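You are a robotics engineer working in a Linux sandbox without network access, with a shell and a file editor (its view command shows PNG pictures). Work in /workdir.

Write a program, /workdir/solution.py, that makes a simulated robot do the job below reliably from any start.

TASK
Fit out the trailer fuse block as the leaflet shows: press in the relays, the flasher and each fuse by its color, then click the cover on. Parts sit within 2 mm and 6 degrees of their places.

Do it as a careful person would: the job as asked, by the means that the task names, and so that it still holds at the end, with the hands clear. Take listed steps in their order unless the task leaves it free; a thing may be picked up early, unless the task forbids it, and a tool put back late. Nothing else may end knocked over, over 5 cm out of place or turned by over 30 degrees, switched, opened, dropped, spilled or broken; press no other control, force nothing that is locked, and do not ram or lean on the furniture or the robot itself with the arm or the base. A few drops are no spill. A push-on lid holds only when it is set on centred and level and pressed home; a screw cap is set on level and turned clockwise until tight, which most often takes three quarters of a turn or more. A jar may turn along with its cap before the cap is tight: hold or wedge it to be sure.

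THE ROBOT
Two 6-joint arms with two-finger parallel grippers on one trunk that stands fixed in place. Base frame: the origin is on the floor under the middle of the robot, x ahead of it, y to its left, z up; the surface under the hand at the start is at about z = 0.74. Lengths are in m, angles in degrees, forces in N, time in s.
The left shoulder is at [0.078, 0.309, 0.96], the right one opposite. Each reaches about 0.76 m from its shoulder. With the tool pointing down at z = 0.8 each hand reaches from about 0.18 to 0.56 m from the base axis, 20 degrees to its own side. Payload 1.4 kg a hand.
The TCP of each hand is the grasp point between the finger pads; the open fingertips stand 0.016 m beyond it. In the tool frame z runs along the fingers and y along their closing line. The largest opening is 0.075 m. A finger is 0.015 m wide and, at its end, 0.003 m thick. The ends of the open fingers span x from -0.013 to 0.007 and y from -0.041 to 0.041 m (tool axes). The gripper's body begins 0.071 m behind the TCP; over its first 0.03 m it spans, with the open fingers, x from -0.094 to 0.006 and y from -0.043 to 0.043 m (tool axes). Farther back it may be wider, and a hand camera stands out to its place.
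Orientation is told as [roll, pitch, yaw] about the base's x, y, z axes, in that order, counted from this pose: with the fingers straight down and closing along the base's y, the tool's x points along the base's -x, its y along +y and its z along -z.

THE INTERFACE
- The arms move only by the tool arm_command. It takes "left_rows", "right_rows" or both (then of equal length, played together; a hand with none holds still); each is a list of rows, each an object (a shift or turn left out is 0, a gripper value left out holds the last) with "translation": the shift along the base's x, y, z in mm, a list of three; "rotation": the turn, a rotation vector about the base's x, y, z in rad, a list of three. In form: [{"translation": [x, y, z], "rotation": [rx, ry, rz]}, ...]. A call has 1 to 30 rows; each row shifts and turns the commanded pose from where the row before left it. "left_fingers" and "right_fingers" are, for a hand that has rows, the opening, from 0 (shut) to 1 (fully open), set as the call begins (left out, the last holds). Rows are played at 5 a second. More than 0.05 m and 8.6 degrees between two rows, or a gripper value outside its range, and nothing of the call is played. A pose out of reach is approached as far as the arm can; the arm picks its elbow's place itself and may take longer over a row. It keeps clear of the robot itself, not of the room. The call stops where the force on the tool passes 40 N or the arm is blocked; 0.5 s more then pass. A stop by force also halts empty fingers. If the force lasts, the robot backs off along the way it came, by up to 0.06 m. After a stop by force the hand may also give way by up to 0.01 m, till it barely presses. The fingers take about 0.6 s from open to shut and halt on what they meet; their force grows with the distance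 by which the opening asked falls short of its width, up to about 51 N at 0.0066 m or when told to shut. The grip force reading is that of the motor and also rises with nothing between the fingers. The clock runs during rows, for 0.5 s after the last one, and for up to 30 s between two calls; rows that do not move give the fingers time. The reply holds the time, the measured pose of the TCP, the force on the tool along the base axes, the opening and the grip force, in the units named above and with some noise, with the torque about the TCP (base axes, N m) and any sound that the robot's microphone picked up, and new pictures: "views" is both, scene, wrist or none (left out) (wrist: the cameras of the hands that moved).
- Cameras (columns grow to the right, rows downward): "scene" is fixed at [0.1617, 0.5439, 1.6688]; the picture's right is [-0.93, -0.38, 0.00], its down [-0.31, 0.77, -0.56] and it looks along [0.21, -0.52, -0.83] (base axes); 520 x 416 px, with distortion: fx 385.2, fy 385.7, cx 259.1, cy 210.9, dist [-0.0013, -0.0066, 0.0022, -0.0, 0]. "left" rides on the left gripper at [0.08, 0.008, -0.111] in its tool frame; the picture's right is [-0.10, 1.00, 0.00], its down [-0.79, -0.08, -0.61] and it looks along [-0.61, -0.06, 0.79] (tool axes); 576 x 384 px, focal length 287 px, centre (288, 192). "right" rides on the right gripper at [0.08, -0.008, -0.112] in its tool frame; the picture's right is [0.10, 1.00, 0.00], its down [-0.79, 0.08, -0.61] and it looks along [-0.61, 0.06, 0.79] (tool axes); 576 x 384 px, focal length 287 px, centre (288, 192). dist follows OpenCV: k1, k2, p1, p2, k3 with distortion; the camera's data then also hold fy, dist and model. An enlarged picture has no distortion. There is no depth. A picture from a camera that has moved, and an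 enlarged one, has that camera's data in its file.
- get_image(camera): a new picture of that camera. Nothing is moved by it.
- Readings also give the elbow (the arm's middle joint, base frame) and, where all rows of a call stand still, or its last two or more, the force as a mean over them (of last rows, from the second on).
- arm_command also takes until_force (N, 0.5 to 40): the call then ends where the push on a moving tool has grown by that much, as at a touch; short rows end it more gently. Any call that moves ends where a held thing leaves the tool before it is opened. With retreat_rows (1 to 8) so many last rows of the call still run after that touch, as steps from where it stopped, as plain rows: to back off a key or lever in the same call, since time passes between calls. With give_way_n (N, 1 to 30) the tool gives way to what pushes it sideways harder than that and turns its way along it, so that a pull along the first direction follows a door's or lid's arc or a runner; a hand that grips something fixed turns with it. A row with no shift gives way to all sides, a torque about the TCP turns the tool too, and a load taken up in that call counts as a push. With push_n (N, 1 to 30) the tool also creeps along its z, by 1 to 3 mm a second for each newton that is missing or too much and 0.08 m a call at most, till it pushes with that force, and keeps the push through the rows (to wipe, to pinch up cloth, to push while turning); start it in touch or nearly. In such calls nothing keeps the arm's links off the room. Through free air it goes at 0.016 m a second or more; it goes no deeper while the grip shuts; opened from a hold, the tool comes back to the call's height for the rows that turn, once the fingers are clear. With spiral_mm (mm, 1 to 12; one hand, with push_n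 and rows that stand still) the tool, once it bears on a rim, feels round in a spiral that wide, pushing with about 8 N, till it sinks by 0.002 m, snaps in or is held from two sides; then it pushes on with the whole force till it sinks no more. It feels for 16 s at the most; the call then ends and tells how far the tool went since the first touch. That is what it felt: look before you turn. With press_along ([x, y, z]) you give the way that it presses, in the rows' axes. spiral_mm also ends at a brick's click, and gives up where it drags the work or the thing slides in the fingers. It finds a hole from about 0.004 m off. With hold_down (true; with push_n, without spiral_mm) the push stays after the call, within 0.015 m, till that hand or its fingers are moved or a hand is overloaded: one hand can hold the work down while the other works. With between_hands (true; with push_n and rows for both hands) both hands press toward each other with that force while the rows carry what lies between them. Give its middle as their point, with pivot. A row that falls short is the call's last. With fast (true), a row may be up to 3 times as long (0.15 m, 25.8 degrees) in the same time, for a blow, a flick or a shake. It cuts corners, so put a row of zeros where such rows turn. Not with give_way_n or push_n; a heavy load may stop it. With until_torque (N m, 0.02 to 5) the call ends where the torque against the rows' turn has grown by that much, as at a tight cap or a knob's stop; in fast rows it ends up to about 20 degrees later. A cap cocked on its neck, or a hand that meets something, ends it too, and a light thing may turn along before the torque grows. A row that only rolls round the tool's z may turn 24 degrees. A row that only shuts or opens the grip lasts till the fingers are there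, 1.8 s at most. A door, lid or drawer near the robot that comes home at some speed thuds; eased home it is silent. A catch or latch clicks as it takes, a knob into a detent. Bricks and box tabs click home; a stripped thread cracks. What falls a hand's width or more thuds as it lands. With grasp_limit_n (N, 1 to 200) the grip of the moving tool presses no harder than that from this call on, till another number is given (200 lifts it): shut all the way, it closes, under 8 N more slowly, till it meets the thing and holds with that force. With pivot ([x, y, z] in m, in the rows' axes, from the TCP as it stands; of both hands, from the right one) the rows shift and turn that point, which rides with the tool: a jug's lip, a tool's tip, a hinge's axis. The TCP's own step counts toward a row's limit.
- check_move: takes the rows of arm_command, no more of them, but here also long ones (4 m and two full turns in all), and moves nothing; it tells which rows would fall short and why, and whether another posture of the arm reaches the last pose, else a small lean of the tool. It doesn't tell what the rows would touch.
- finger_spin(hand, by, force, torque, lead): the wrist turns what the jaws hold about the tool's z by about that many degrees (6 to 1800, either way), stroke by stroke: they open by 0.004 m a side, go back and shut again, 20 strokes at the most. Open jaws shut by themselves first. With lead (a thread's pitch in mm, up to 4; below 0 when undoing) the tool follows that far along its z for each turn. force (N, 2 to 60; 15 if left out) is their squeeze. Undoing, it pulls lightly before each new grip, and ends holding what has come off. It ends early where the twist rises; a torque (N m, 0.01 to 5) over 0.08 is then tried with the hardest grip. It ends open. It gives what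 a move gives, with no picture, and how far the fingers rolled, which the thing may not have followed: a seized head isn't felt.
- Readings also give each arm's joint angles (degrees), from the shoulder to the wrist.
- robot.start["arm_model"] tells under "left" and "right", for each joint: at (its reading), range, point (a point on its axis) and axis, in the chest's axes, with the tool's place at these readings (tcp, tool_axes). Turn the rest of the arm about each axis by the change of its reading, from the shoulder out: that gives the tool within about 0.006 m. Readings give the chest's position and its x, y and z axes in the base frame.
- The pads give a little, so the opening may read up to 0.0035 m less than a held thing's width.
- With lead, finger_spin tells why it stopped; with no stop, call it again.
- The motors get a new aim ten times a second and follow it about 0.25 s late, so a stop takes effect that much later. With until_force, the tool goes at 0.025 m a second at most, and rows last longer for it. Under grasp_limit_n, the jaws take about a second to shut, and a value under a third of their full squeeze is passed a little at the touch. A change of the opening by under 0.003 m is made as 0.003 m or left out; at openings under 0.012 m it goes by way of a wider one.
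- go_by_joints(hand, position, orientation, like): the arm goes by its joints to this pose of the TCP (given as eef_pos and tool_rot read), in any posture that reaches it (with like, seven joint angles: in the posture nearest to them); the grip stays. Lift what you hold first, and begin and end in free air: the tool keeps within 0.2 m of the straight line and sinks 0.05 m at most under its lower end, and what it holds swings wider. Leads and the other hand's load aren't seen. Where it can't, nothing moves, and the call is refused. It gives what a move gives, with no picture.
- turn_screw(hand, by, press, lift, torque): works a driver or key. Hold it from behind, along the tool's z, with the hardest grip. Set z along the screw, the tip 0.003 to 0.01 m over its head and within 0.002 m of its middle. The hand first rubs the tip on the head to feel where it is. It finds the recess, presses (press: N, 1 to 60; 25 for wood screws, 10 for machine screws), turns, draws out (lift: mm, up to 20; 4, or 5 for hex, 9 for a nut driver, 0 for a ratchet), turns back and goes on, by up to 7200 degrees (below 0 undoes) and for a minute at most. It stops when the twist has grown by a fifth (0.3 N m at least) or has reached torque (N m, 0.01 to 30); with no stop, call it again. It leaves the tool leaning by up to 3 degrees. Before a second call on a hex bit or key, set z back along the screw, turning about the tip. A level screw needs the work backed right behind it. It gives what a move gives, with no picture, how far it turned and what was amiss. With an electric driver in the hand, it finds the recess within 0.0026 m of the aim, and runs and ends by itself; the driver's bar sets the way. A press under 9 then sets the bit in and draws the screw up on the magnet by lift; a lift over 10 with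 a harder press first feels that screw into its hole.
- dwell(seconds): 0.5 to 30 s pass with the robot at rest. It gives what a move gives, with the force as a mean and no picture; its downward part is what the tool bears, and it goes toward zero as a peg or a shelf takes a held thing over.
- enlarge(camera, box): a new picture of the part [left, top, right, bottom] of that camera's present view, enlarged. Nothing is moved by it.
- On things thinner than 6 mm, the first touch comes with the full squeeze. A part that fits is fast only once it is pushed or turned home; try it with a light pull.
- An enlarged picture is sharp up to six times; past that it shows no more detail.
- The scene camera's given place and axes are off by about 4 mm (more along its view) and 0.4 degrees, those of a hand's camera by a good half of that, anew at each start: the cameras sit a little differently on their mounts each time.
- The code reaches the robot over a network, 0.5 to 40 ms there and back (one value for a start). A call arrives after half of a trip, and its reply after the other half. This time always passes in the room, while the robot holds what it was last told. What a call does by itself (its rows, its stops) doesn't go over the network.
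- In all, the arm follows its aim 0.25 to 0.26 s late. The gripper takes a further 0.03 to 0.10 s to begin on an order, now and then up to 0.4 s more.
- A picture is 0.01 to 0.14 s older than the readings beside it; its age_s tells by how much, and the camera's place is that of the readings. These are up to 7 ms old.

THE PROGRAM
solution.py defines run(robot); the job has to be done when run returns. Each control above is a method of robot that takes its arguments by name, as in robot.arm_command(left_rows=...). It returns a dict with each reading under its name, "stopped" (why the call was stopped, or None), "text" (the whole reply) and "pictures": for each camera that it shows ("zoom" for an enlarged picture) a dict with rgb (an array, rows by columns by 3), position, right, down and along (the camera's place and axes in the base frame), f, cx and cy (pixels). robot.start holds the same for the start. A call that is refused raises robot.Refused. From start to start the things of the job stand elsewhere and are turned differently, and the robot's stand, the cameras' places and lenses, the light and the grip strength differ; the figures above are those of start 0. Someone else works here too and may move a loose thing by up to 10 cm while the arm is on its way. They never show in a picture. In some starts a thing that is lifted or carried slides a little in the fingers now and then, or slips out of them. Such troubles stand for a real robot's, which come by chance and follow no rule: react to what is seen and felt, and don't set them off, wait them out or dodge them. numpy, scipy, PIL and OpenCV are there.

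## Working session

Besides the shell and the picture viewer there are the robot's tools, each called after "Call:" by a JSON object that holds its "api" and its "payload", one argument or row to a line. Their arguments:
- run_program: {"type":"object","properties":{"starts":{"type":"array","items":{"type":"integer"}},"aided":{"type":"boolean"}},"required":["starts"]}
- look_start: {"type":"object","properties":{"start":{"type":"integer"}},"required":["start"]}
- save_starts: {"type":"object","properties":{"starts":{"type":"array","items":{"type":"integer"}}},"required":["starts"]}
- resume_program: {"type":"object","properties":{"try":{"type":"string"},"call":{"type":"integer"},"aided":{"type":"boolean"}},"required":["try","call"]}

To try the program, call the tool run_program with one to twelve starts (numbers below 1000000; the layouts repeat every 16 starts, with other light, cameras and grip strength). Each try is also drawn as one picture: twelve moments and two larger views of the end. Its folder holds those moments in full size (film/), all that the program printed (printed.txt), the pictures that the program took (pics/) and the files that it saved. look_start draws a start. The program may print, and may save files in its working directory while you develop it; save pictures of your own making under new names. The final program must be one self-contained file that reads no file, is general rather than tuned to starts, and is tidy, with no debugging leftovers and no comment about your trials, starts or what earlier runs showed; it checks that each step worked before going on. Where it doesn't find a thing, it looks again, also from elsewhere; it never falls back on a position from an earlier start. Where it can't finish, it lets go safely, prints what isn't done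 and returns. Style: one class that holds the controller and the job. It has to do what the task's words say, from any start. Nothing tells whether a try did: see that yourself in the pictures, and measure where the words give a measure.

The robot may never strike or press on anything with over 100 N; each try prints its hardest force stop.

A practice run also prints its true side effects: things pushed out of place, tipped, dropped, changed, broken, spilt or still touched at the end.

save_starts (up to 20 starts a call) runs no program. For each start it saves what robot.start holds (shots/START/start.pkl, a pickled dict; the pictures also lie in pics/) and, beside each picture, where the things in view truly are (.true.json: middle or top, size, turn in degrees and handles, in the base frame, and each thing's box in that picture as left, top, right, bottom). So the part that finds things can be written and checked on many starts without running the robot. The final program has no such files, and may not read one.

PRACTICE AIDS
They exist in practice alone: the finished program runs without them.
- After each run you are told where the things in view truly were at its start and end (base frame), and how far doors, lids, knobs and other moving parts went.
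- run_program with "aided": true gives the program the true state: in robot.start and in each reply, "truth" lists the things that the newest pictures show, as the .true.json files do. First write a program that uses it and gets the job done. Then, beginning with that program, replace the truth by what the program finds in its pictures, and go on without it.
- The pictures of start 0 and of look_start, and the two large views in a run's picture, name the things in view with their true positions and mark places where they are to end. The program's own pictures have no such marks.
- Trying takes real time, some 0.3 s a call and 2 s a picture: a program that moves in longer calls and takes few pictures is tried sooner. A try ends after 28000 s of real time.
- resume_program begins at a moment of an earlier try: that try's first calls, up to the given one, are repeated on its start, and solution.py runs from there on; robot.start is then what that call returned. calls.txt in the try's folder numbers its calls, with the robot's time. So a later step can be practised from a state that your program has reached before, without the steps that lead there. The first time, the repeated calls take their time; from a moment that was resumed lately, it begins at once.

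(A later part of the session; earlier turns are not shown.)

View /workdir/v/sc0.png

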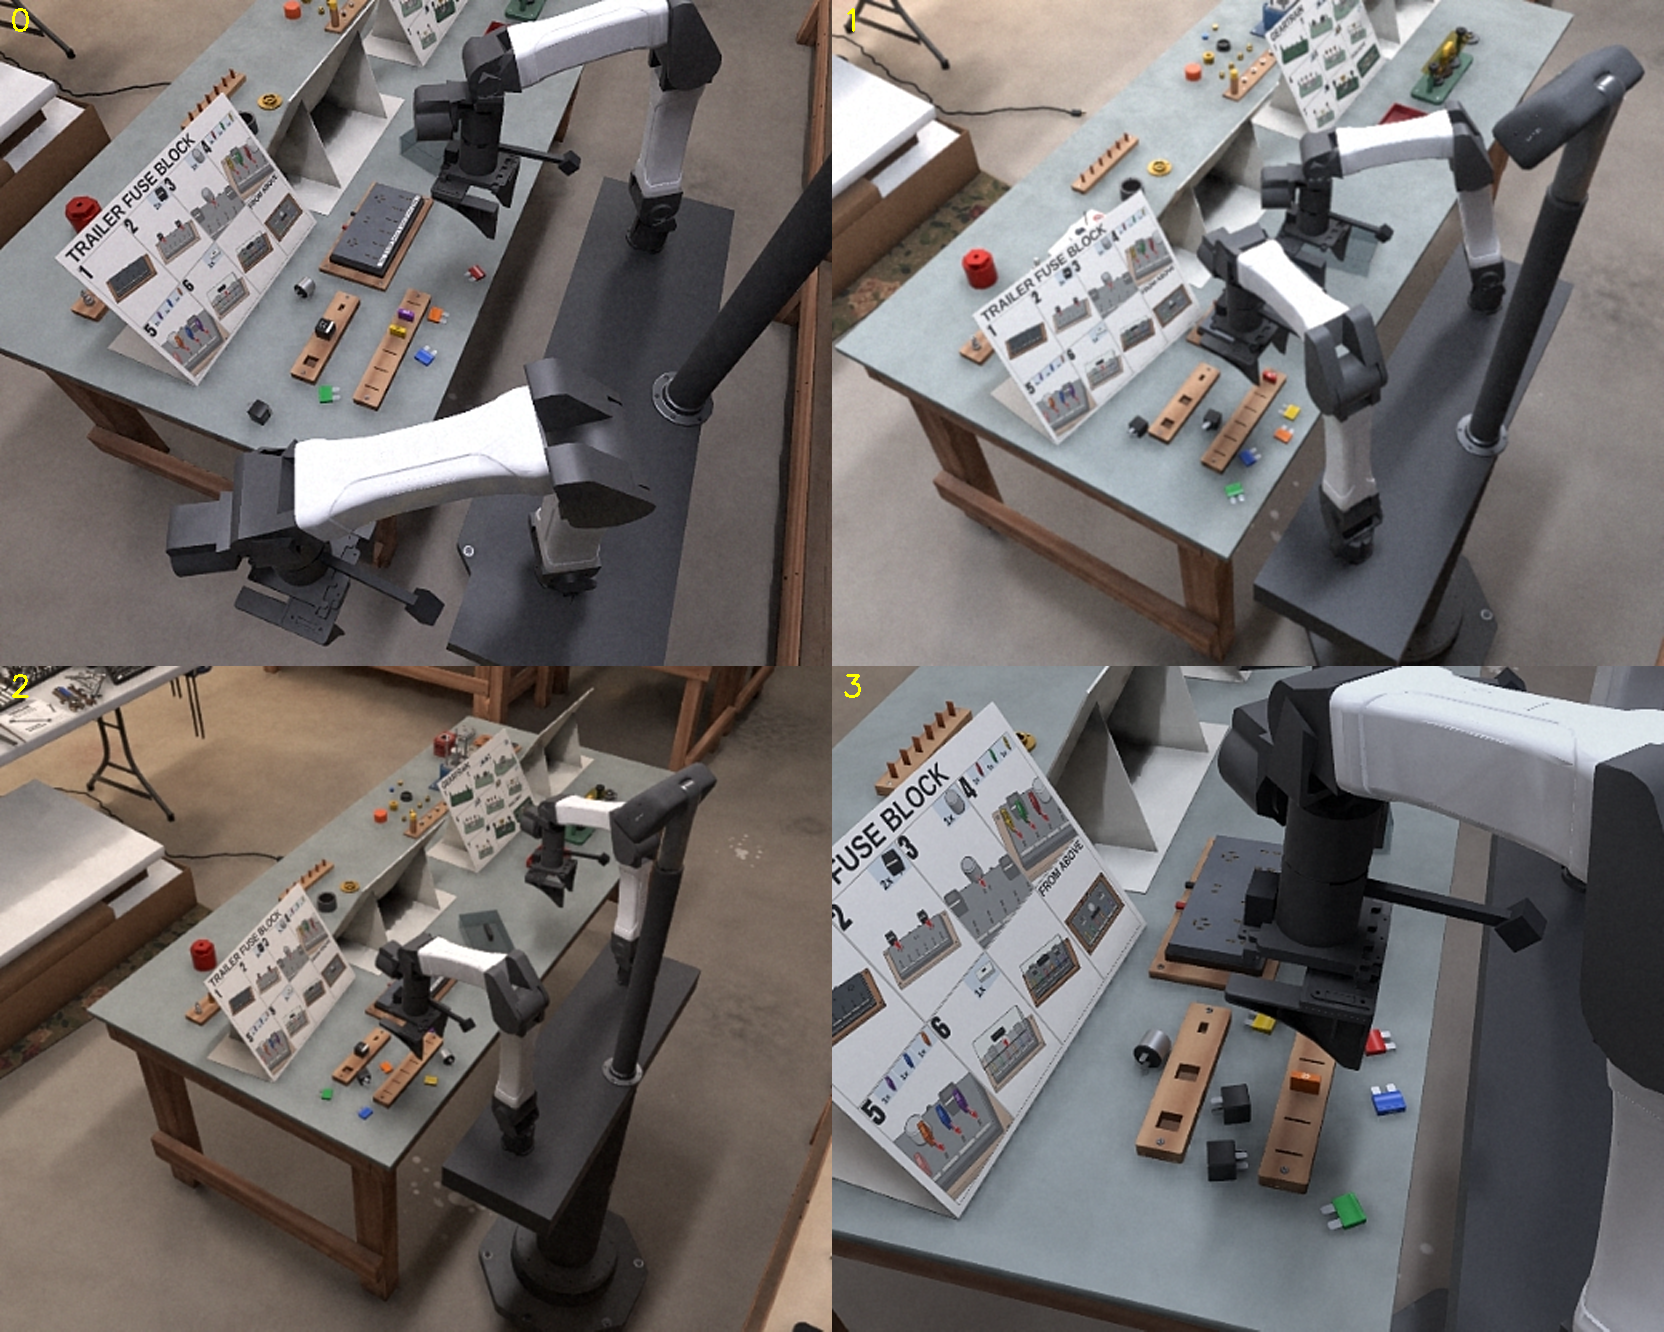

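View /workdir/v/sc1.png

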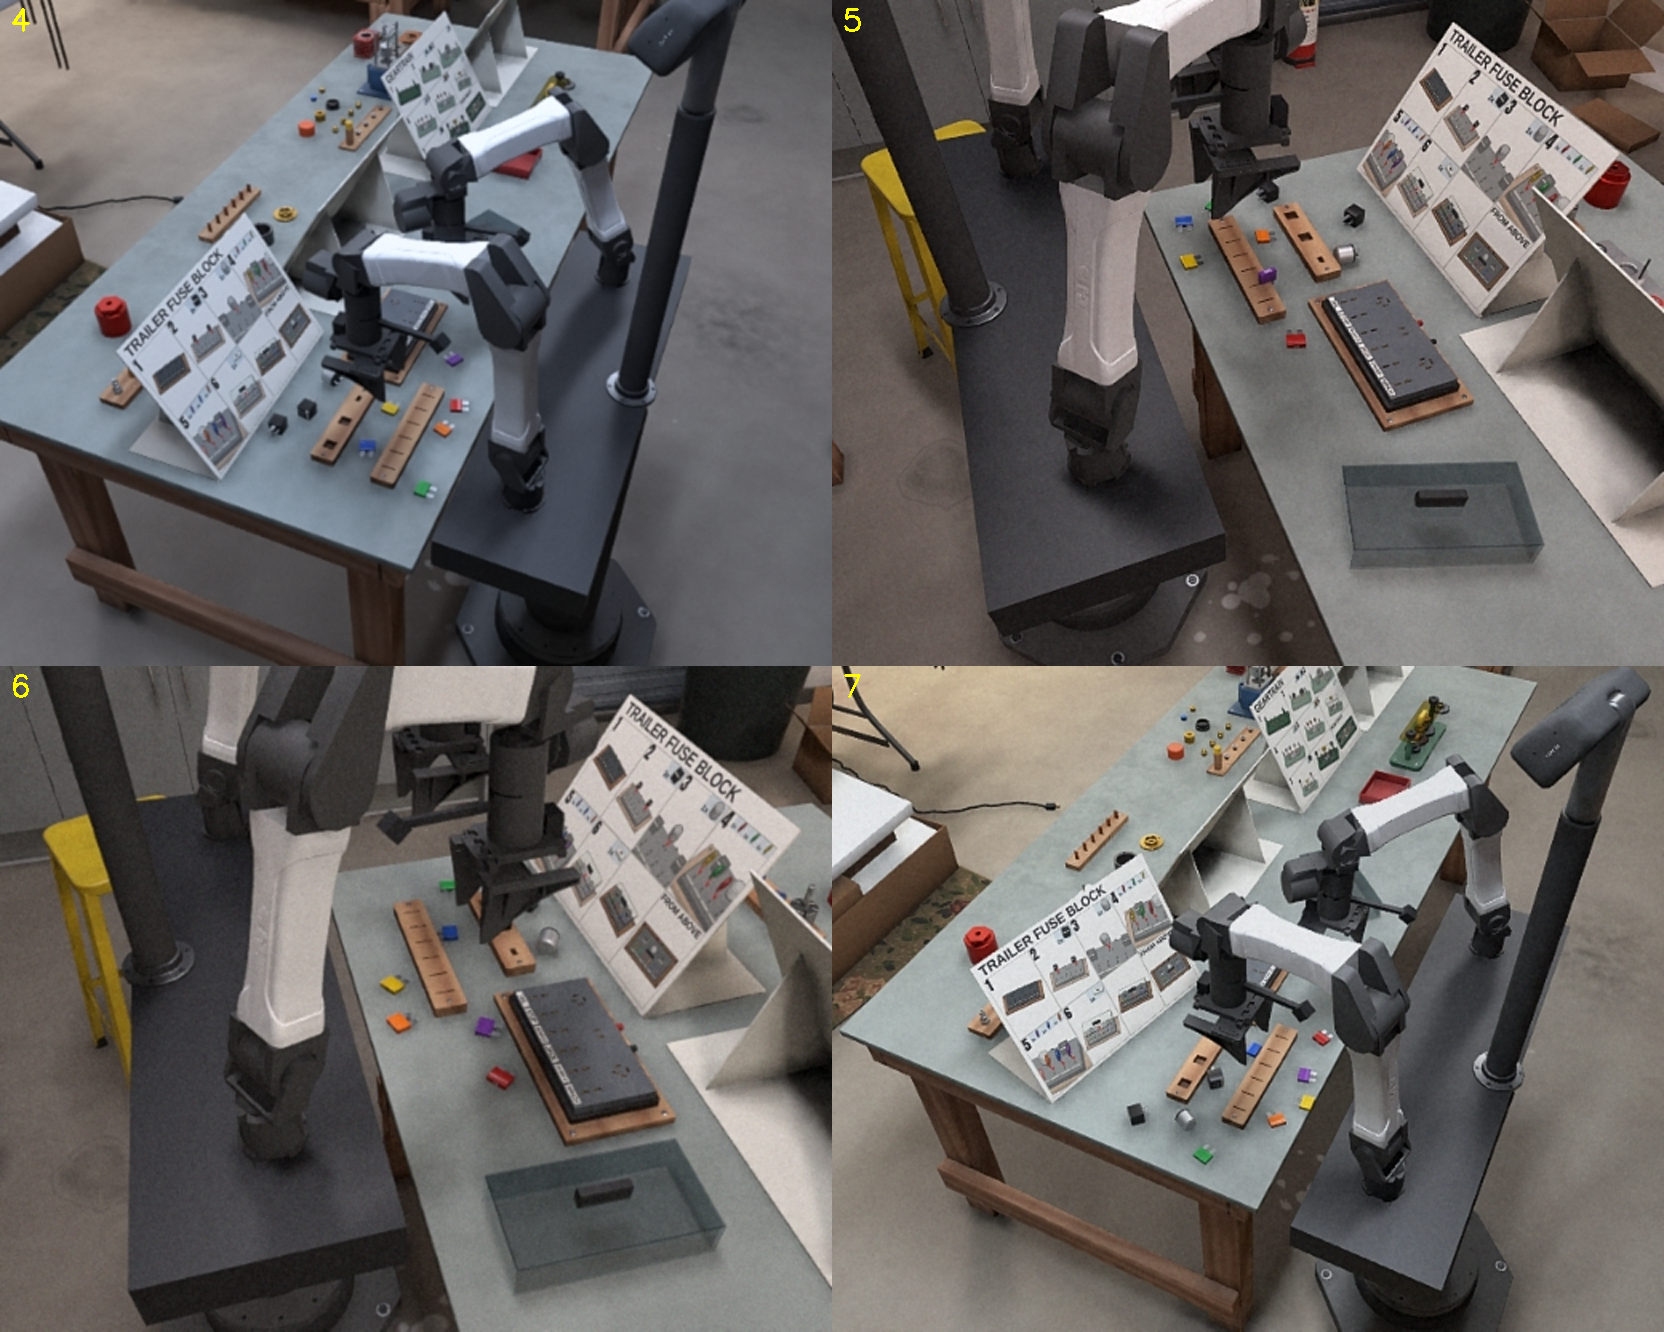

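View /workdir/v/sc2.png

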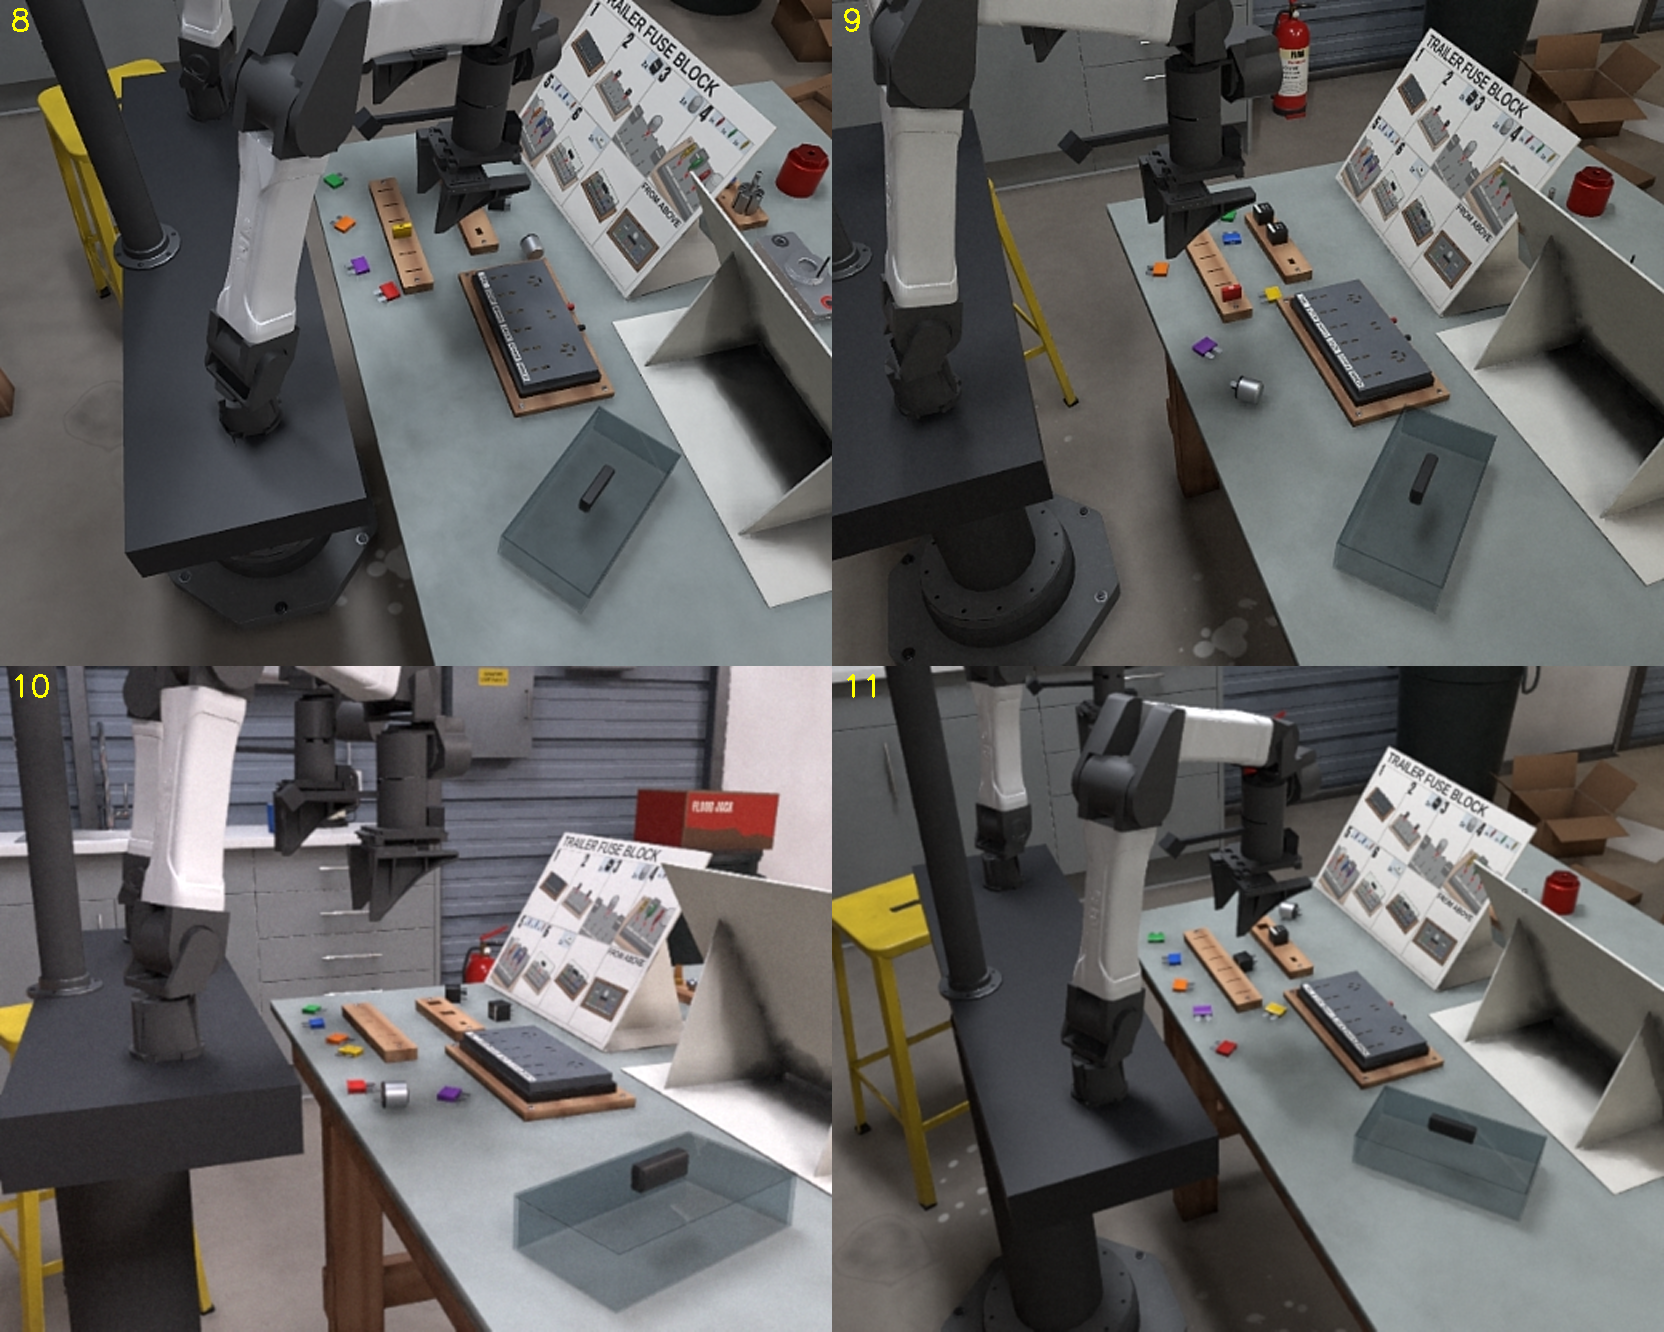

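View /workdir/v/sc3.png

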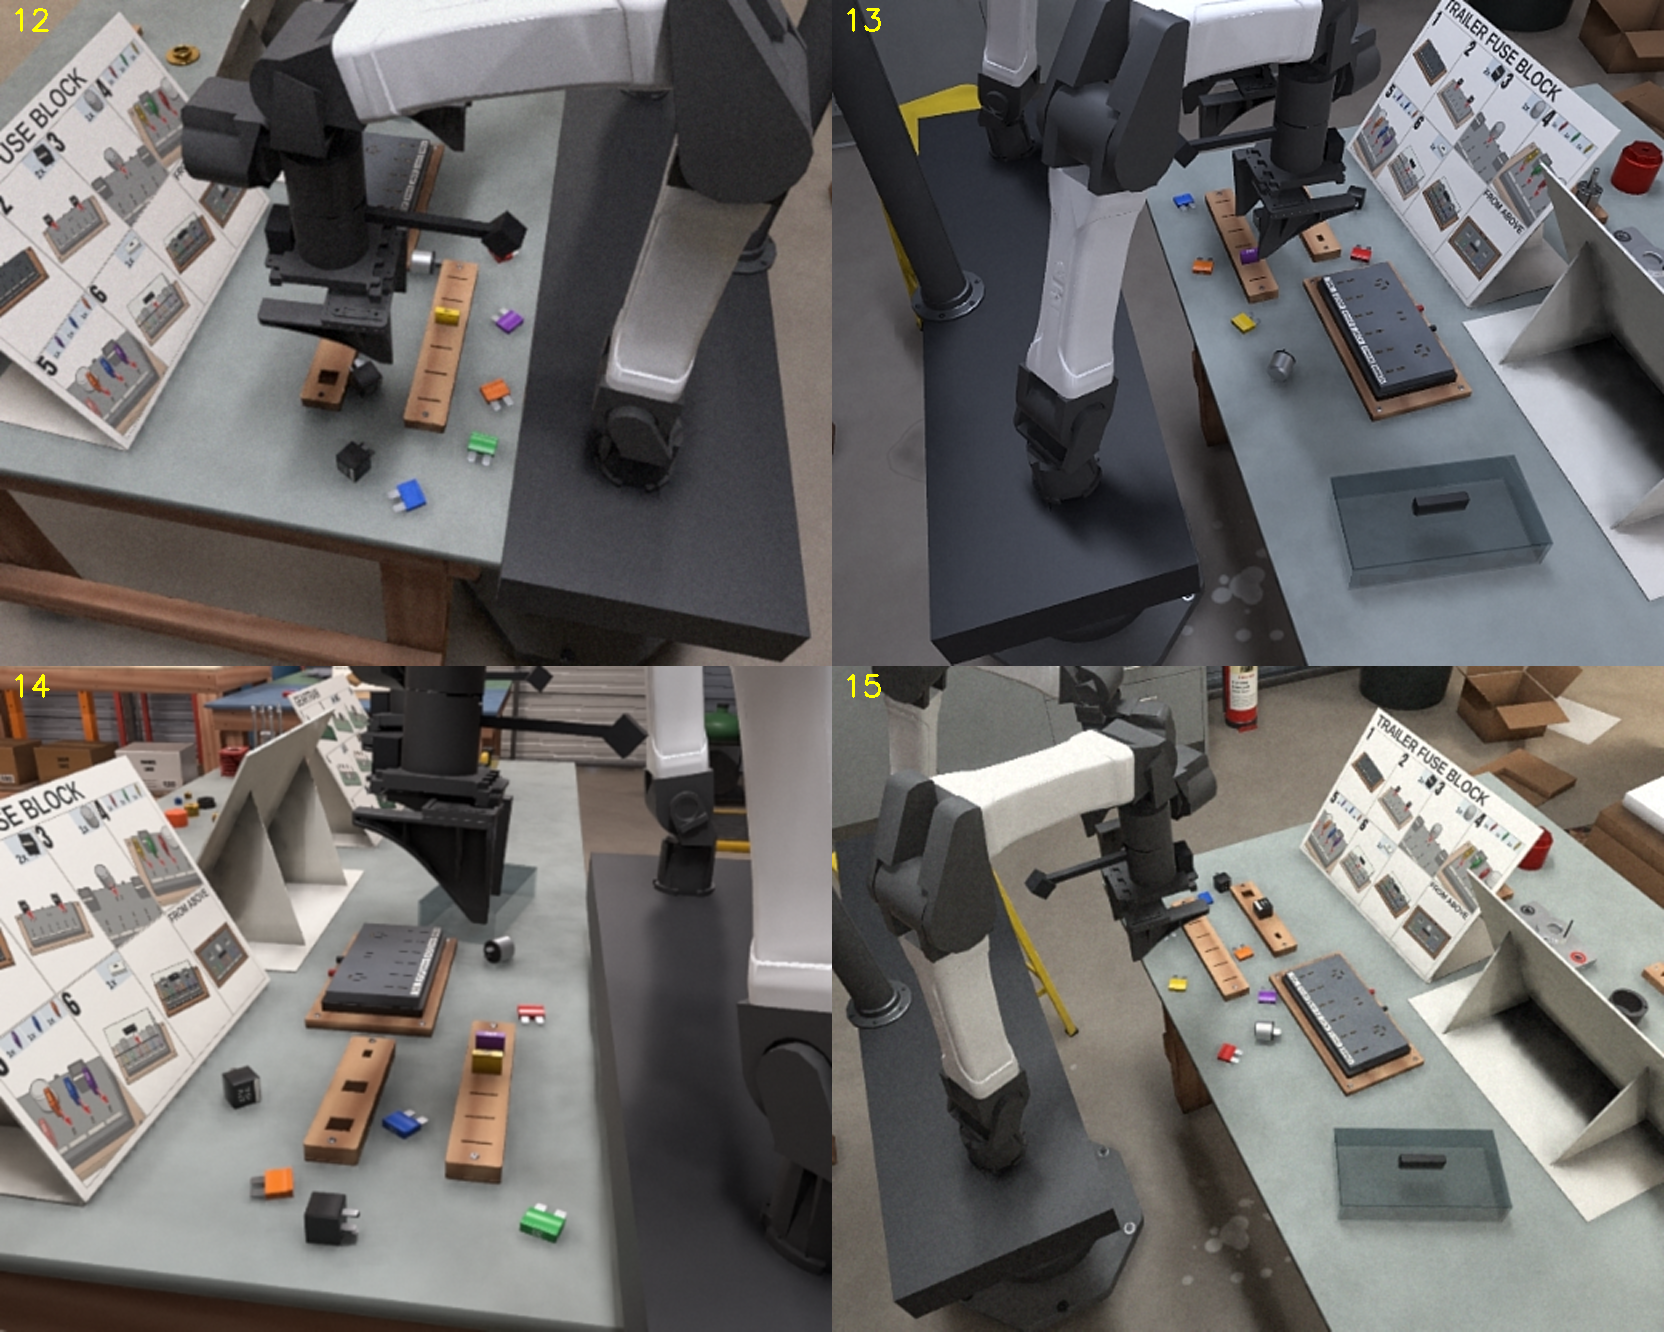

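```bash
cd /workdir; python3 -c "
import pickle,json,glob,numpy as np
for s in range(16):
    d=pickle.load(open(f'shots/{s}/start.pkl','rb'))
    p=d['pictures']['scene']
    print('==',s,'L',d['left_eef_pos'],'R',d['right_eef_pos'],'chest',d['chest position'],'cam',p['position'],round(p['f']),p['rgb'].shape, d['pictures']['left']['f'],d['pictures']['right']['f'])
    seen={}
    for f in glob.glob(f'shots/{s}/pics/*.true.json'):
        for t in json.load(open(f))['things']:
            seen[(t['name'],tuple(t['centre']))]=t
    print('  ',' | '.join(f\"{k[0].split()[-1]} {t['centre'][0]:.3f},{t['centre'][1]:.3f},{t['centre'][2]:.3f} y{t['yaw']:.0f} t{t['tilt']}\" for k,t in sorted(seen.items())))
"
```

```text
== 0 L [0.2754, 0.4417, 0.9631] R [0.2976, -0.1516, 0.9654] chest [0.0001, -0.0001, 0.96] cam [0.1617 0.5439 1.6688] 385 (416, 520, 3) 286.6 286.6
   relay 0.535,0.035,0.765 y-90 t0 | relay 0.573,0.213,0.754 y-8 t90 | can 0.621,-0.041,0.755 y-15 t91 | cover 0.516,-0.555,0.776 y70 t0 | fuse 0.337,-0.203,0.744 y54 t88 | fuse 0.356,0.002,0.744 y-105 t88 | fuse 0.366,-0.085,0.744 y-177 t88 | fuse 0.415,-0.047,0.763 y-90 t0 | fuse 0.415,-0.009,0.763 y-90 t0 | fuse 0.480,0.136,0.744 y-150 t88
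== 1 L [0.2951, 0.1534, 1.0143] R [0.3121, -0.1145, 0.9872] chest [0.0, 0.0, 0.96] cam [-0.1283  0.9547  2.165 ] 563 (416, 520, 3) 286.6 286.6
   relay 0.415,0.151,0.754 y93 t90 | relay 0.529,0.234,0.754 y81 t90 | can 0.389,-0.244,0.755 y-121 t91 | cover 0.438,-0.386,0.776 y10 t0 | leaflet 0.703,0.113,0.873 y-99 t0 | fuse 0.285,0.099,0.744 y-92 t88 | fuse 0.301,0.257,0.744 y139 t88 | fuse 0.302,0.050,0.744 y-1 t88 | fuse 0.311,-0.094,0.744 y-51 t88 | fuse 0.316,0.175,0.744 y-117 t88 | fuse 0.365,0.015,0.763 y-90 t0
== 2 L [0.3082, 0.2467, 0.9654] R [0.2942, -0.4072, 0.9608] chest [0.0, -0.0001, 0.9601] cam [-0.3804  1.3907  2.3323] 563 (416, 520, 3) 286.6 286.6
   relay 0.486,0.245,0.754 y149 t90 | relay 0.535,0.185,0.765 y-90 t0 | can 0.353,0.084,0.755 y-111 t91 | cover 0.478,-0.345,0.776 y-45 t0 | fuse 0.355,0.156,0.744 y-69 t88 | fuse 0.435,0.325,0.744 y-9 t88 | fuse 0.440,0.015,0.744 y151 t88 | fuse 0.462,-0.057,0.744 y-60 t88 | fuse 0.469,0.188,0.744 y67 t88 | fuse 0.543,0.328,0.744 y21 t88
== 3 L [0.267, 0.0665, 0.9658] R [0.2846, -0.1744, 0.9903] chest [0.0, 0.0002, 0.96] cam [0.238  0.5311 1.4595] 563 (416, 520, 3) 286.6 286.6
   relay 0.370,0.074,0.754 y-163 t90 | relay 0.383,0.012,0.754 y22 t90 | can 0.479,-0.034,0.755 y-22 t91 | cover 0.364,-0.535,0.776 y104 t0 | leaflet 0.665,-0.033,0.873 y-96 t0 | fuse 0.235,-0.041,0.744 y-65 t88 | fuse 0.254,-0.113,0.744 y-154 t88 | fuse 0.257,0.098,0.744 y33 t88 | fuse 0.289,-0.264,0.744 y-60 t88 | fuse 0.315,-0.021,0.763 y-90 t0 | fuse 0.382,-0.115,0.744 y-8 t88
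== 4 L [0.3126, 0.2391, 0.9662] R [0.2684, -0.0342, 0.9665] chest [-0.0001, -0.0001, 0.9599] cam [-0.1222  1.1821  2.0046] 563 (416, 520, 3) 286.6 286.6
   relay 0.513,0.177,0.754 y-100 t90 | relay 0.547,0.243,0.754 y91 t90 | can 0.507,0.090,0.755 y75 t91 | cover 0.392,-0.409,0.776 y-113 t0 | leaflet 0.681,0.178,0.873 y-89 t0 | fuse 0.238,0.266,0.744 y-180 t88 | fuse 0.255,0.054,0.744 y-159 t88 | fuse 0.260,0.118,0.744 y-106 t88 | fuse 0.314,-0.063,0.744 y-28 t88 | fuse 0.373,0.107,0.744 y-95 t88 | fuse 0.373,0.220,0.744 y110 t88
== 5 L [0.2954, 0.1604, 1.018] R [0.2667, -0.0649, 1.0148] chest [0.0, 0.0001, 0.9598] cam [ 0.0555 -0.7725  1.5445] 453 (416, 520, 3) 286.6 286.6
   relay 0.469,0.228,0.754 y-165 t90 | relay 0.584,0.110,0.754 y-156 t90 | can 0.533,0.024,0.755 y-105 t91 | cover 0.422,-0.450,0.776 y-18 t0 | fuse 0.289,0.106,0.744 y0 t88 | fuse 0.305,0.205,0.744 y-102 t88 | fuse 0.365,0.227,0.744 y-142 t88 | fuse 0.383,0.005,0.763 y-85 t0 | fuse 0.384,-0.112,0.744 y73 t88 | fuse 0.428,0.125,0.744 y-14 t88
== 6 L [0.3082, 0.1263, 0.9663] R [0.3099, -0.1356, 0.9713] chest [0.0, -0.0, 0.9599] cam [ 0.0823 -0.8034  1.477 ] 493 (416, 520, 3) 286.6 286.6
   relay 0.435,0.085,0.765 y-90 t0 | relay 0.500,0.148,0.754 y126 t90 | can 0.495,0.039,0.755 y156 t91 | cover 0.372,-0.413,0.776 y-2 t0 | leaflet 0.651,0.074,0.873 y-88 t0 | fuse 0.247,-0.064,0.744 y19 t88 | fuse 0.256,0.015,0.744 y32 t88 | fuse 0.346,-0.189,0.744 y37 t88 | fuse 0.356,-0.106,0.744 y-32 t88 | fuse 0.357,0.106,0.744 y170 t88 | fuse 0.395,0.220,0.744 y-98 t88
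== 7 L [0.3203, 0.2339, 1.0077] R [0.2662, -0.0682, 0.9654] chest [-0.0001, -0.0, 0.9599] cam [-0.0805  1.0682  2.1123] 563 (416, 520, 3) 286.6 286.6
   relay 0.441,0.157,0.754 y134 t90 | relay 0.528,0.293,0.754 y-135 t90 | can 0.446,0.267,0.755 y70 t91 | cover 0.432,-0.452,0.776 y136 t0 | fuse 0.266,0.131,0.744 y6 t88 | fuse 0.285,0.071,0.744 y-166 t88 | fuse 0.295,-0.032,0.744 y-110 t88 | fuse 0.300,0.187,0.744 y-44 t88 | fuse 0.381,0.311,0.744 y-103 t88 | fuse 0.412,0.057,0.744 y-3 t88
== 8 L [0.2969, 0.1506, 0.9659] R [0.3113, -0.1152, 0.9668] chest [0.0002, 0.0, 0.9599] cam [ 0.1236 -0.7932  1.559 ] 465 (416, 520, 3) 286.6 286.6
   relay 0.435,0.085,0.765 y-90 t0 | relay 0.493,0.092,0.754 y-19 t90 | can 0.505,-0.025,0.755 y-6 t91 | cover 0.421,-0.456,0.776 y-143 t0 | leaflet 0.679,0.065,0.873 y-84 t0 | fuse 0.232,0.109,0.744 y128 t88 | fuse 0.235,0.007,0.744 y-174 t88 | fuse 0.243,0.218,0.744 y28 t88 | fuse 0.267,-0.057,0.744 y-167 t88 | fuse 0.315,0.041,0.763 y-90 t0 | fuse 0.420,0.262,0.744 y140 t88
== 9 L [0.2925, 0.4076, 0.9659] R [0.3482, -0.2296, 0.9658] chest [-0.0001, 0.0001, 0.9598] cam [ 0.1881 -0.9536  1.4462] 466 (416, 520, 3) 286.6 286.6
   relay 0.585,-0.015,0.765 y-90 t0 | relay 0.585,0.047,0.765 y-90 t0 | can 0.422,-0.314,0.755 y-129 t91 | cover 0.541,-0.548,0.776 y42 t0 | fuse 0.384,-0.008,0.744 y159 t88 | fuse 0.403,-0.213,0.744 y-63 t88 | fuse 0.465,-0.135,0.763 y-90 t0 | fuse 0.525,0.039,0.744 y79 t88 | fuse 0.527,-0.130,0.744 y175 t88 | fuse 0.536,0.107,0.744 y149 t88
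== 10 L [0.2493, 0.1062, 1.0184] R [0.3016, -0.1386, 0.966] chest [0.0001, 0.0001, 0.96] cam [ 0.0356 -1.1505  1.1191] 563 (416, 520, 3) 286.6 286.6
   relay 0.542,0.206,0.754 y-21 t90 | relay 0.573,0.084,0.754 y7 t90 | can 0.304,-0.218,0.755 y-5 t91 | cover 0.429,-0.573,0.776 y-162 t0 | fuse 0.287,-0.152,0.744 y-10 t88 | fuse 0.287,0.139,0.744 y174 t88 | fuse 0.303,-0.017,0.744 y-140 t88 | fuse 0.307,0.217,0.744 y-37 t88 | fuse 0.308,0.045,0.744 y-44 t88 | fuse 0.384,-0.215,0.744 y-39 t88
== 11 L [0.264, 0.4561, 1.0128] R [0.3036, -0.1348, 0.9661] chest [0.0, -0.0001, 0.9601] cam [-0.1235 -1.1493  1.5666] 563 (416, 520, 3) 286.6 286.6
   relay 0.409,0.053,0.754 y6 t90 | relay 0.485,0.085,0.765 y-90 t0 | can 0.558,0.185,0.755 y-148 t91 | cover 0.459,-0.480,0.776 y129 t0 | fuse 0.286,-0.143,0.744 y128 t88 | fuse 0.290,-0.048,0.744 y-108 t88 | fuse 0.290,0.039,0.744 y-27 t88 | fuse 0.298,0.125,0.744 y163 t88 | fuse 0.300,0.210,0.744 y70 t88 | fuse 0.395,-0.090,0.744 y-147 t88
== 12 L [0.2881, 0.2687, 0.9649] R [0.2703, -0.0258, 0.9661] chest [-0.0, 0.0, 0.96] cam [0.1818 0.6848 1.4642] 484 (416, 520, 3) 286.6 286.6
   relay 0.326,0.291,0.754 y-120 t90 | relay 0.345,0.187,0.758 y138 t103 | can 0.309,-0.008,0.755 y86 t91 | cover 0.437,-0.429,0.776 y-96 t0 | leaflet 0.659,0.110,0.873 y-93 t0 | fuse 0.191,0.175,0.744 y125 t88 | fuse 0.196,0.059,0.744 y-35 t88 | fuse 0.199,0.248,0.744 y85 t88 | fuse 0.213,-0.059,0.744 y-142 t88 | fuse 0.265,0.091,0.763 y-90 t0 | fuse 0.268,0.320,0.744 y34 t88
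== 13 L [0.3083, 0.1215, 0.9665] R [0.3173, -0.0991, 0.9663] chest [0.0001, 0.0001, 0.9601] cam [ 0.1169 -0.7413  1.5234] 471 (416, 520, 3) 286.6 286.6
   relay 0.422,0.147,0.754 y1 t90 | relay 0.574,0.150,0.754 y-129 t90 | can 0.347,-0.146,0.755 y143 t91 | cover 0.434,-0.417,0.776 y171 t0 | leaflet 0.727,0.097,0.873 y-88 t0 | fuse 0.300,0.082,0.744 y66 t88 | fuse 0.309,0.236,0.744 y-81 t88 | fuse 0.328,-0.050,0.744 y21 t88 | fuse 0.365,0.053,0.763 y-90 t0 | fuse 0.487,0.287,0.744 y1 t88 | fuse 0.540,0.037,0.744 y55 t88
== 14 L [0.2642, 0.0588, 0.9685] R [0.3283, -0.2603, 0.9656] chest [-0.0002, -0.0, 0.9599] cam [0.2282 0.693  1.1759] 527 (416, 520, 3) 286.6 286.6
   relay 0.362,0.212,0.754 y-179 t90 | relay 0.493,0.043,0.754 y-48 t90 | can 0.275,-0.318,0.755 y141 t91 | cover 0.310,-0.485,0.776 y77 t0 | leaflet 0.647,0.000,0.873 y-92 t0 | fuse 0.206,0.176,0.744 y-109 t88 | fuse 0.226,-0.164,0.744 y97 t88 | fuse 0.265,-0.047,0.763 y-90 t0 | fuse 0.265,-0.009,0.763 y-90 t0 | fuse 0.331,0.065,0.744 y-126 t88 | fuse 0.424,0.169,0.744 y18 t88 | leaflet 0.616,-0.450,0.873 y90 t0
== 15 L [0.3227, 0.0904, 0.9662] R [0.2955, -0.1542, 0.996] chest [0.0001, 0.0001, 0.96] cam [ 0.1625 -0.7896  1.6048] 426 (416, 520, 3) 286.6 286.6
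   relay 0.555,0.157,0.754 y95 t90 | relay 0.585,0.035,0.765 y-90 t0 | can 0.475,-0.208,0.755 y-124 t91 | cover 0.544,-0.516,0.776 y154 t0 | fuse 0.387,-0.044,0.744 y60 t88 | fuse 0.406,-0.218,0.744 y-45 t88 | fuse 0.412,0.079,0.744 y-82 t88 | fuse 0.506,0.133,0.744 y178 t88 | fuse 0.512,-0.133,0.744 y62 t88 | fuse 0.516,-0.024,0.744 y94 t88
```

```bash
cd /workdir; cat > solution.py <<'EOF'
import numpy as np
def run(robot):
    print(robot.start.keys())
    print(robot.start.get('truth'))
    for box in ([0,20,210,340],[60,40,160,130],[110,20,190,130],[0,190,100,320],[80,150,200,260]):
        r=robot.enlarge(camera='scene',box=box)
        print(r['text'], {k:v for k,v in r['pictures']['zoom'].items() if k!='rgb'}, r['pictures']['zoom']['rgb'].shape)
    print(r.keys())
EOF
```

```text
(no output)
```

Call:
{"api": "run_program", "payload": {
  "starts": [3],
  "aided": true
}}

```text
start 3: the program ran to its end; ended at 0 s after 5 calls; force stops 0; side effects: none; picture: runs/002_start3/film.png
truly, at the start (base frame, m): maxi fuse middle [0.382, -0.115, 0.744], turned -8.0 degrees; maxi fuse middle [0.257, 0.098, 0.744], turned 33.0 degrees; maxi fuse middle [0.254, -0.113, 0.744], turned -154.0 degrees; maxi fuse middle [0.315, -0.021, 0.763], turned -90.0 degrees; maxi fuse middle [0.235, -0.041, 0.744], turned -65.0 degrees; maxi fuse middle [0.289, -0.264, 0.744], turned -60.0 degrees; cube relay middle [0.37, 0.074, 0.754], turned -163.0 degrees; cube relay middle [0.383, 0.012, 0.754], turned 22.0 degrees; flasher can middle [0.479, -0.034, 0.755], turned -22.0 degrees; fuse cover middle [0.364, -0.535, 0.776], turned 104.0 degrees; fuse leaflet middle [0.665, -0.033, 0.873], turned -96.0 degrees
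truly, at the end (base frame, m): maxi fuse middle [0.382, -0.115, 0.744], turned -8.0 degrees; maxi fuse middle [0.257, 0.098, 0.744], turned 33.0 degrees; maxi fuse middle [0.254, -0.113, 0.744], turned -154.0 degrees; maxi fuse middle [0.315, -0.021, 0.763], turned -90.0 degrees; maxi fuse middle [0.235, -0.041, 0.744], turned -65.0 degrees; maxi fuse middle [0.289, -0.264, 0.744], turned -60.0 degrees; cube relay middle [0.37, 0.074, 0.754], turned -163.0 degrees; cube relay middle [0.383, 0.012, 0.754], turned 22.0 degrees; flasher can middle [0.479, -0.034, 0.755], turned -22.0 degrees; fuse cover middle [0.364, -0.535, 0.776], turned 104.0 degrees; fuse leaflet middle [0.665, -0.033, 0.873], turned -96.0 degrees
.034], 'yaw': -65.0, 'tilt': 88, 'foot_top_z': [0.739, 0.749]}, {'name': 'maxi fuse', 'centre': [0.289, -0.264, 0.744], 'size': [0.009, 0.029, 0.034], 'yaw': -60.0, 'tilt': 88, 'foot_top_z': [0.739, 0.749]}, {'name': 'cube relay', 'centre': [0.37, 0.074, 0.754], 'size': [0.028, 0.028, 0.037], 'yaw': -163.0, 'tilt': 90, 'foot_top_z': [0.74, 0.768]}, {'name': 'cube relay', 'centre': [0.383, 0.012, 0.754], 'size': [0.028, 0.028, 0.037], 'yaw': 22.0, 'tilt': 90, 'foot_top_z': [0.74, 0.768]}, {'name': 'flasher can', 'centre': [0.479, -0.034, 0.755], 'size': [0.031, 0.031, 0.041], 'yaw': -22.0, 'tilt': 91, 'foot_top_z': [0.738, 0.772]}, {'name': 'fuse cover', 'centre': [0.364, -0.535, 0.776], 'size': [0.217, 0.111, 0.072], 'yaw': 104.0, 'tilt': 0, 'foot_top_z': [0.74, 0.812]}, {'name': 'fuse leaflet', 'centre': [0.665, -0.033, 0.873], 'size': [0.42, 0.193, 0.265], 'yaw': -96.0, 'tilt': 0, 'foot_top_z': [0.74, 1.005]}]
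1.30 times; it has an f, cx and cy of its own {'position': array([0.238 , 0.5311, 1.4595]), 'right': array([-0.9723, -0.2339,  0.    ]), 'down': array([-0.1699,  0.7065, -0.687 ]), 'along': array([ 0.1607, -0.668 , -0.7266]), 'f': 733.8, 'cx': 346.0, 'cy': 249.5, 'age_s': 0.081} (417, 520, 3)
4.62 times; it has an f, cx and cy of its own {'position': array([0.238 , 0.5311, 1.4595]), 'right': array([-0.9723, -0.2339,  0.    ]), 'down': array([-0.1699,  0.7065, -0.687 ]), 'along': array([ 0.1607, -0.668 , -0.7266]), 'f': 2600.9, 'cx': 949.6, 'cy': 790.9, 'age_s': 0.091} (417, 520, 3)
3.78 times; it has an f, cx and cy of its own {'position': array([0.238 , 0.5311, 1.4595]), 'right': array([-0.9723, -0.2339,  0.    ]), 'down': array([-0.1699,  0.7065, -0.687 ]), 'along': array([ 0.1607, -0.668 , -0.7266]), 'f': 2131.0, 'cx': 673.3, 'cy': 723.4, 'age_s': 0.101} (417, 520, 3)
3.21 times; it has an f, cx and cy of its own {'position': array([0.238 , 0.5311, 1.4595]), 'right': array([-0.9723, -0.2339,  0.    ]), 'down': array([-0.1699,  0.7065, -0.687 ]), 'along': array([ 0.1607, -0.668 , -0.7266]), 'f': 1809.5, 'cx': 853.4, 'cy': 67.9, 'age_s': 0.121} (417, 520, 3)
3.80 times; it has an f, cx and cy of its own {'position': array([0.238 , 0.5311, 1.4595]), 'right': array([-0.9723, -0.2339,  0.    ]), 'down': array([-0.1699,  0.7065, -0.687 ]), 'along': array([ 0.1607, -0.668 , -0.7266]), 'f': 2137.4, 'cx': 712.2, 'cy': 231.4, 'age_s': 0.065} (417, 520, 3)
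dict_keys(['stopped', 'text', '3.80 times; it has an f, cx and cy of its own', 'truth', 'pictures'])
```

```bash
cd /workdir; find runs -type f | head -50; cat runs/002_start3/calls.txt; python3 -c "
import cv2,numpy as np,glob
fs=sorted(glob.glob('runs/002_start3/pics/*zoom*.png'));print(fs)
ims=[cv2.imread(f) for f in fs]
cv2.imwrite('v/a.png',np.vstack([np.hstack(ims[1:3]),np.hstack(ims[3:5])]))
"
```

```text
runs/002_start3/film/01_0s.png
runs/002_start3/film/11_0s.png
runs/002_start3/film/09_0s.png
runs/002_start3/film/03_0s.png
runs/002_start3/film/06_0s.png
runs/002_start3/film/02_0s.png
runs/002_start3/film/00_0s.png
runs/002_start3/film/04_0s.png
runs/002_start3/film/10_0s.png
runs/002_start3/film/08_0s.png
runs/002_start3/film/07_0s.png
runs/002_start3/film/05_0s.png
runs/002_start3/calls.txt
runs/002_start3/solution.py
runs/002_start3/printed.txt
runs/002_start3/pics/004_zoom.png
runs/002_start3/pics/000_scene.png
runs/002_start3/pics/003_zoom.json
runs/002_start3/pics/005_zoom.png
runs/002_start3/pics/000_left.json
runs/002_start3/pics/000_left.png
runs/002_start3/pics/002_zoom.json
runs/002_start3/pics/000_scene.json
runs/002_start3/pics/000_right.png
runs/002_start3/pics/001_zoom.png
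runs/002_start3/pics/001_zoom.json
runs/002_start3/pics/004_zoom.json
runs/002_start3/pics/003_zoom.png
runs/002_start3/pics/002_zoom.png
runs/002_start3/pics/005_zoom.json
runs/002_start3/pics/000_right.json
runs/002_start3/film.png
1 0.1 s enlarge
2 0.1 s enlarge
3 0.1 s enlarge
4 0.1 s enlarge
5 0.1 s enlarge
['runs/002_start3/pics/001_zoom.png', 'runs/002_start3/pics/002_zoom.png', 'runs/002_start3/pics/003_zoom.png', 'runs/002_start3/pics/004_zoom.png', 'runs/002_start3/pics/005_zoom.png']
```

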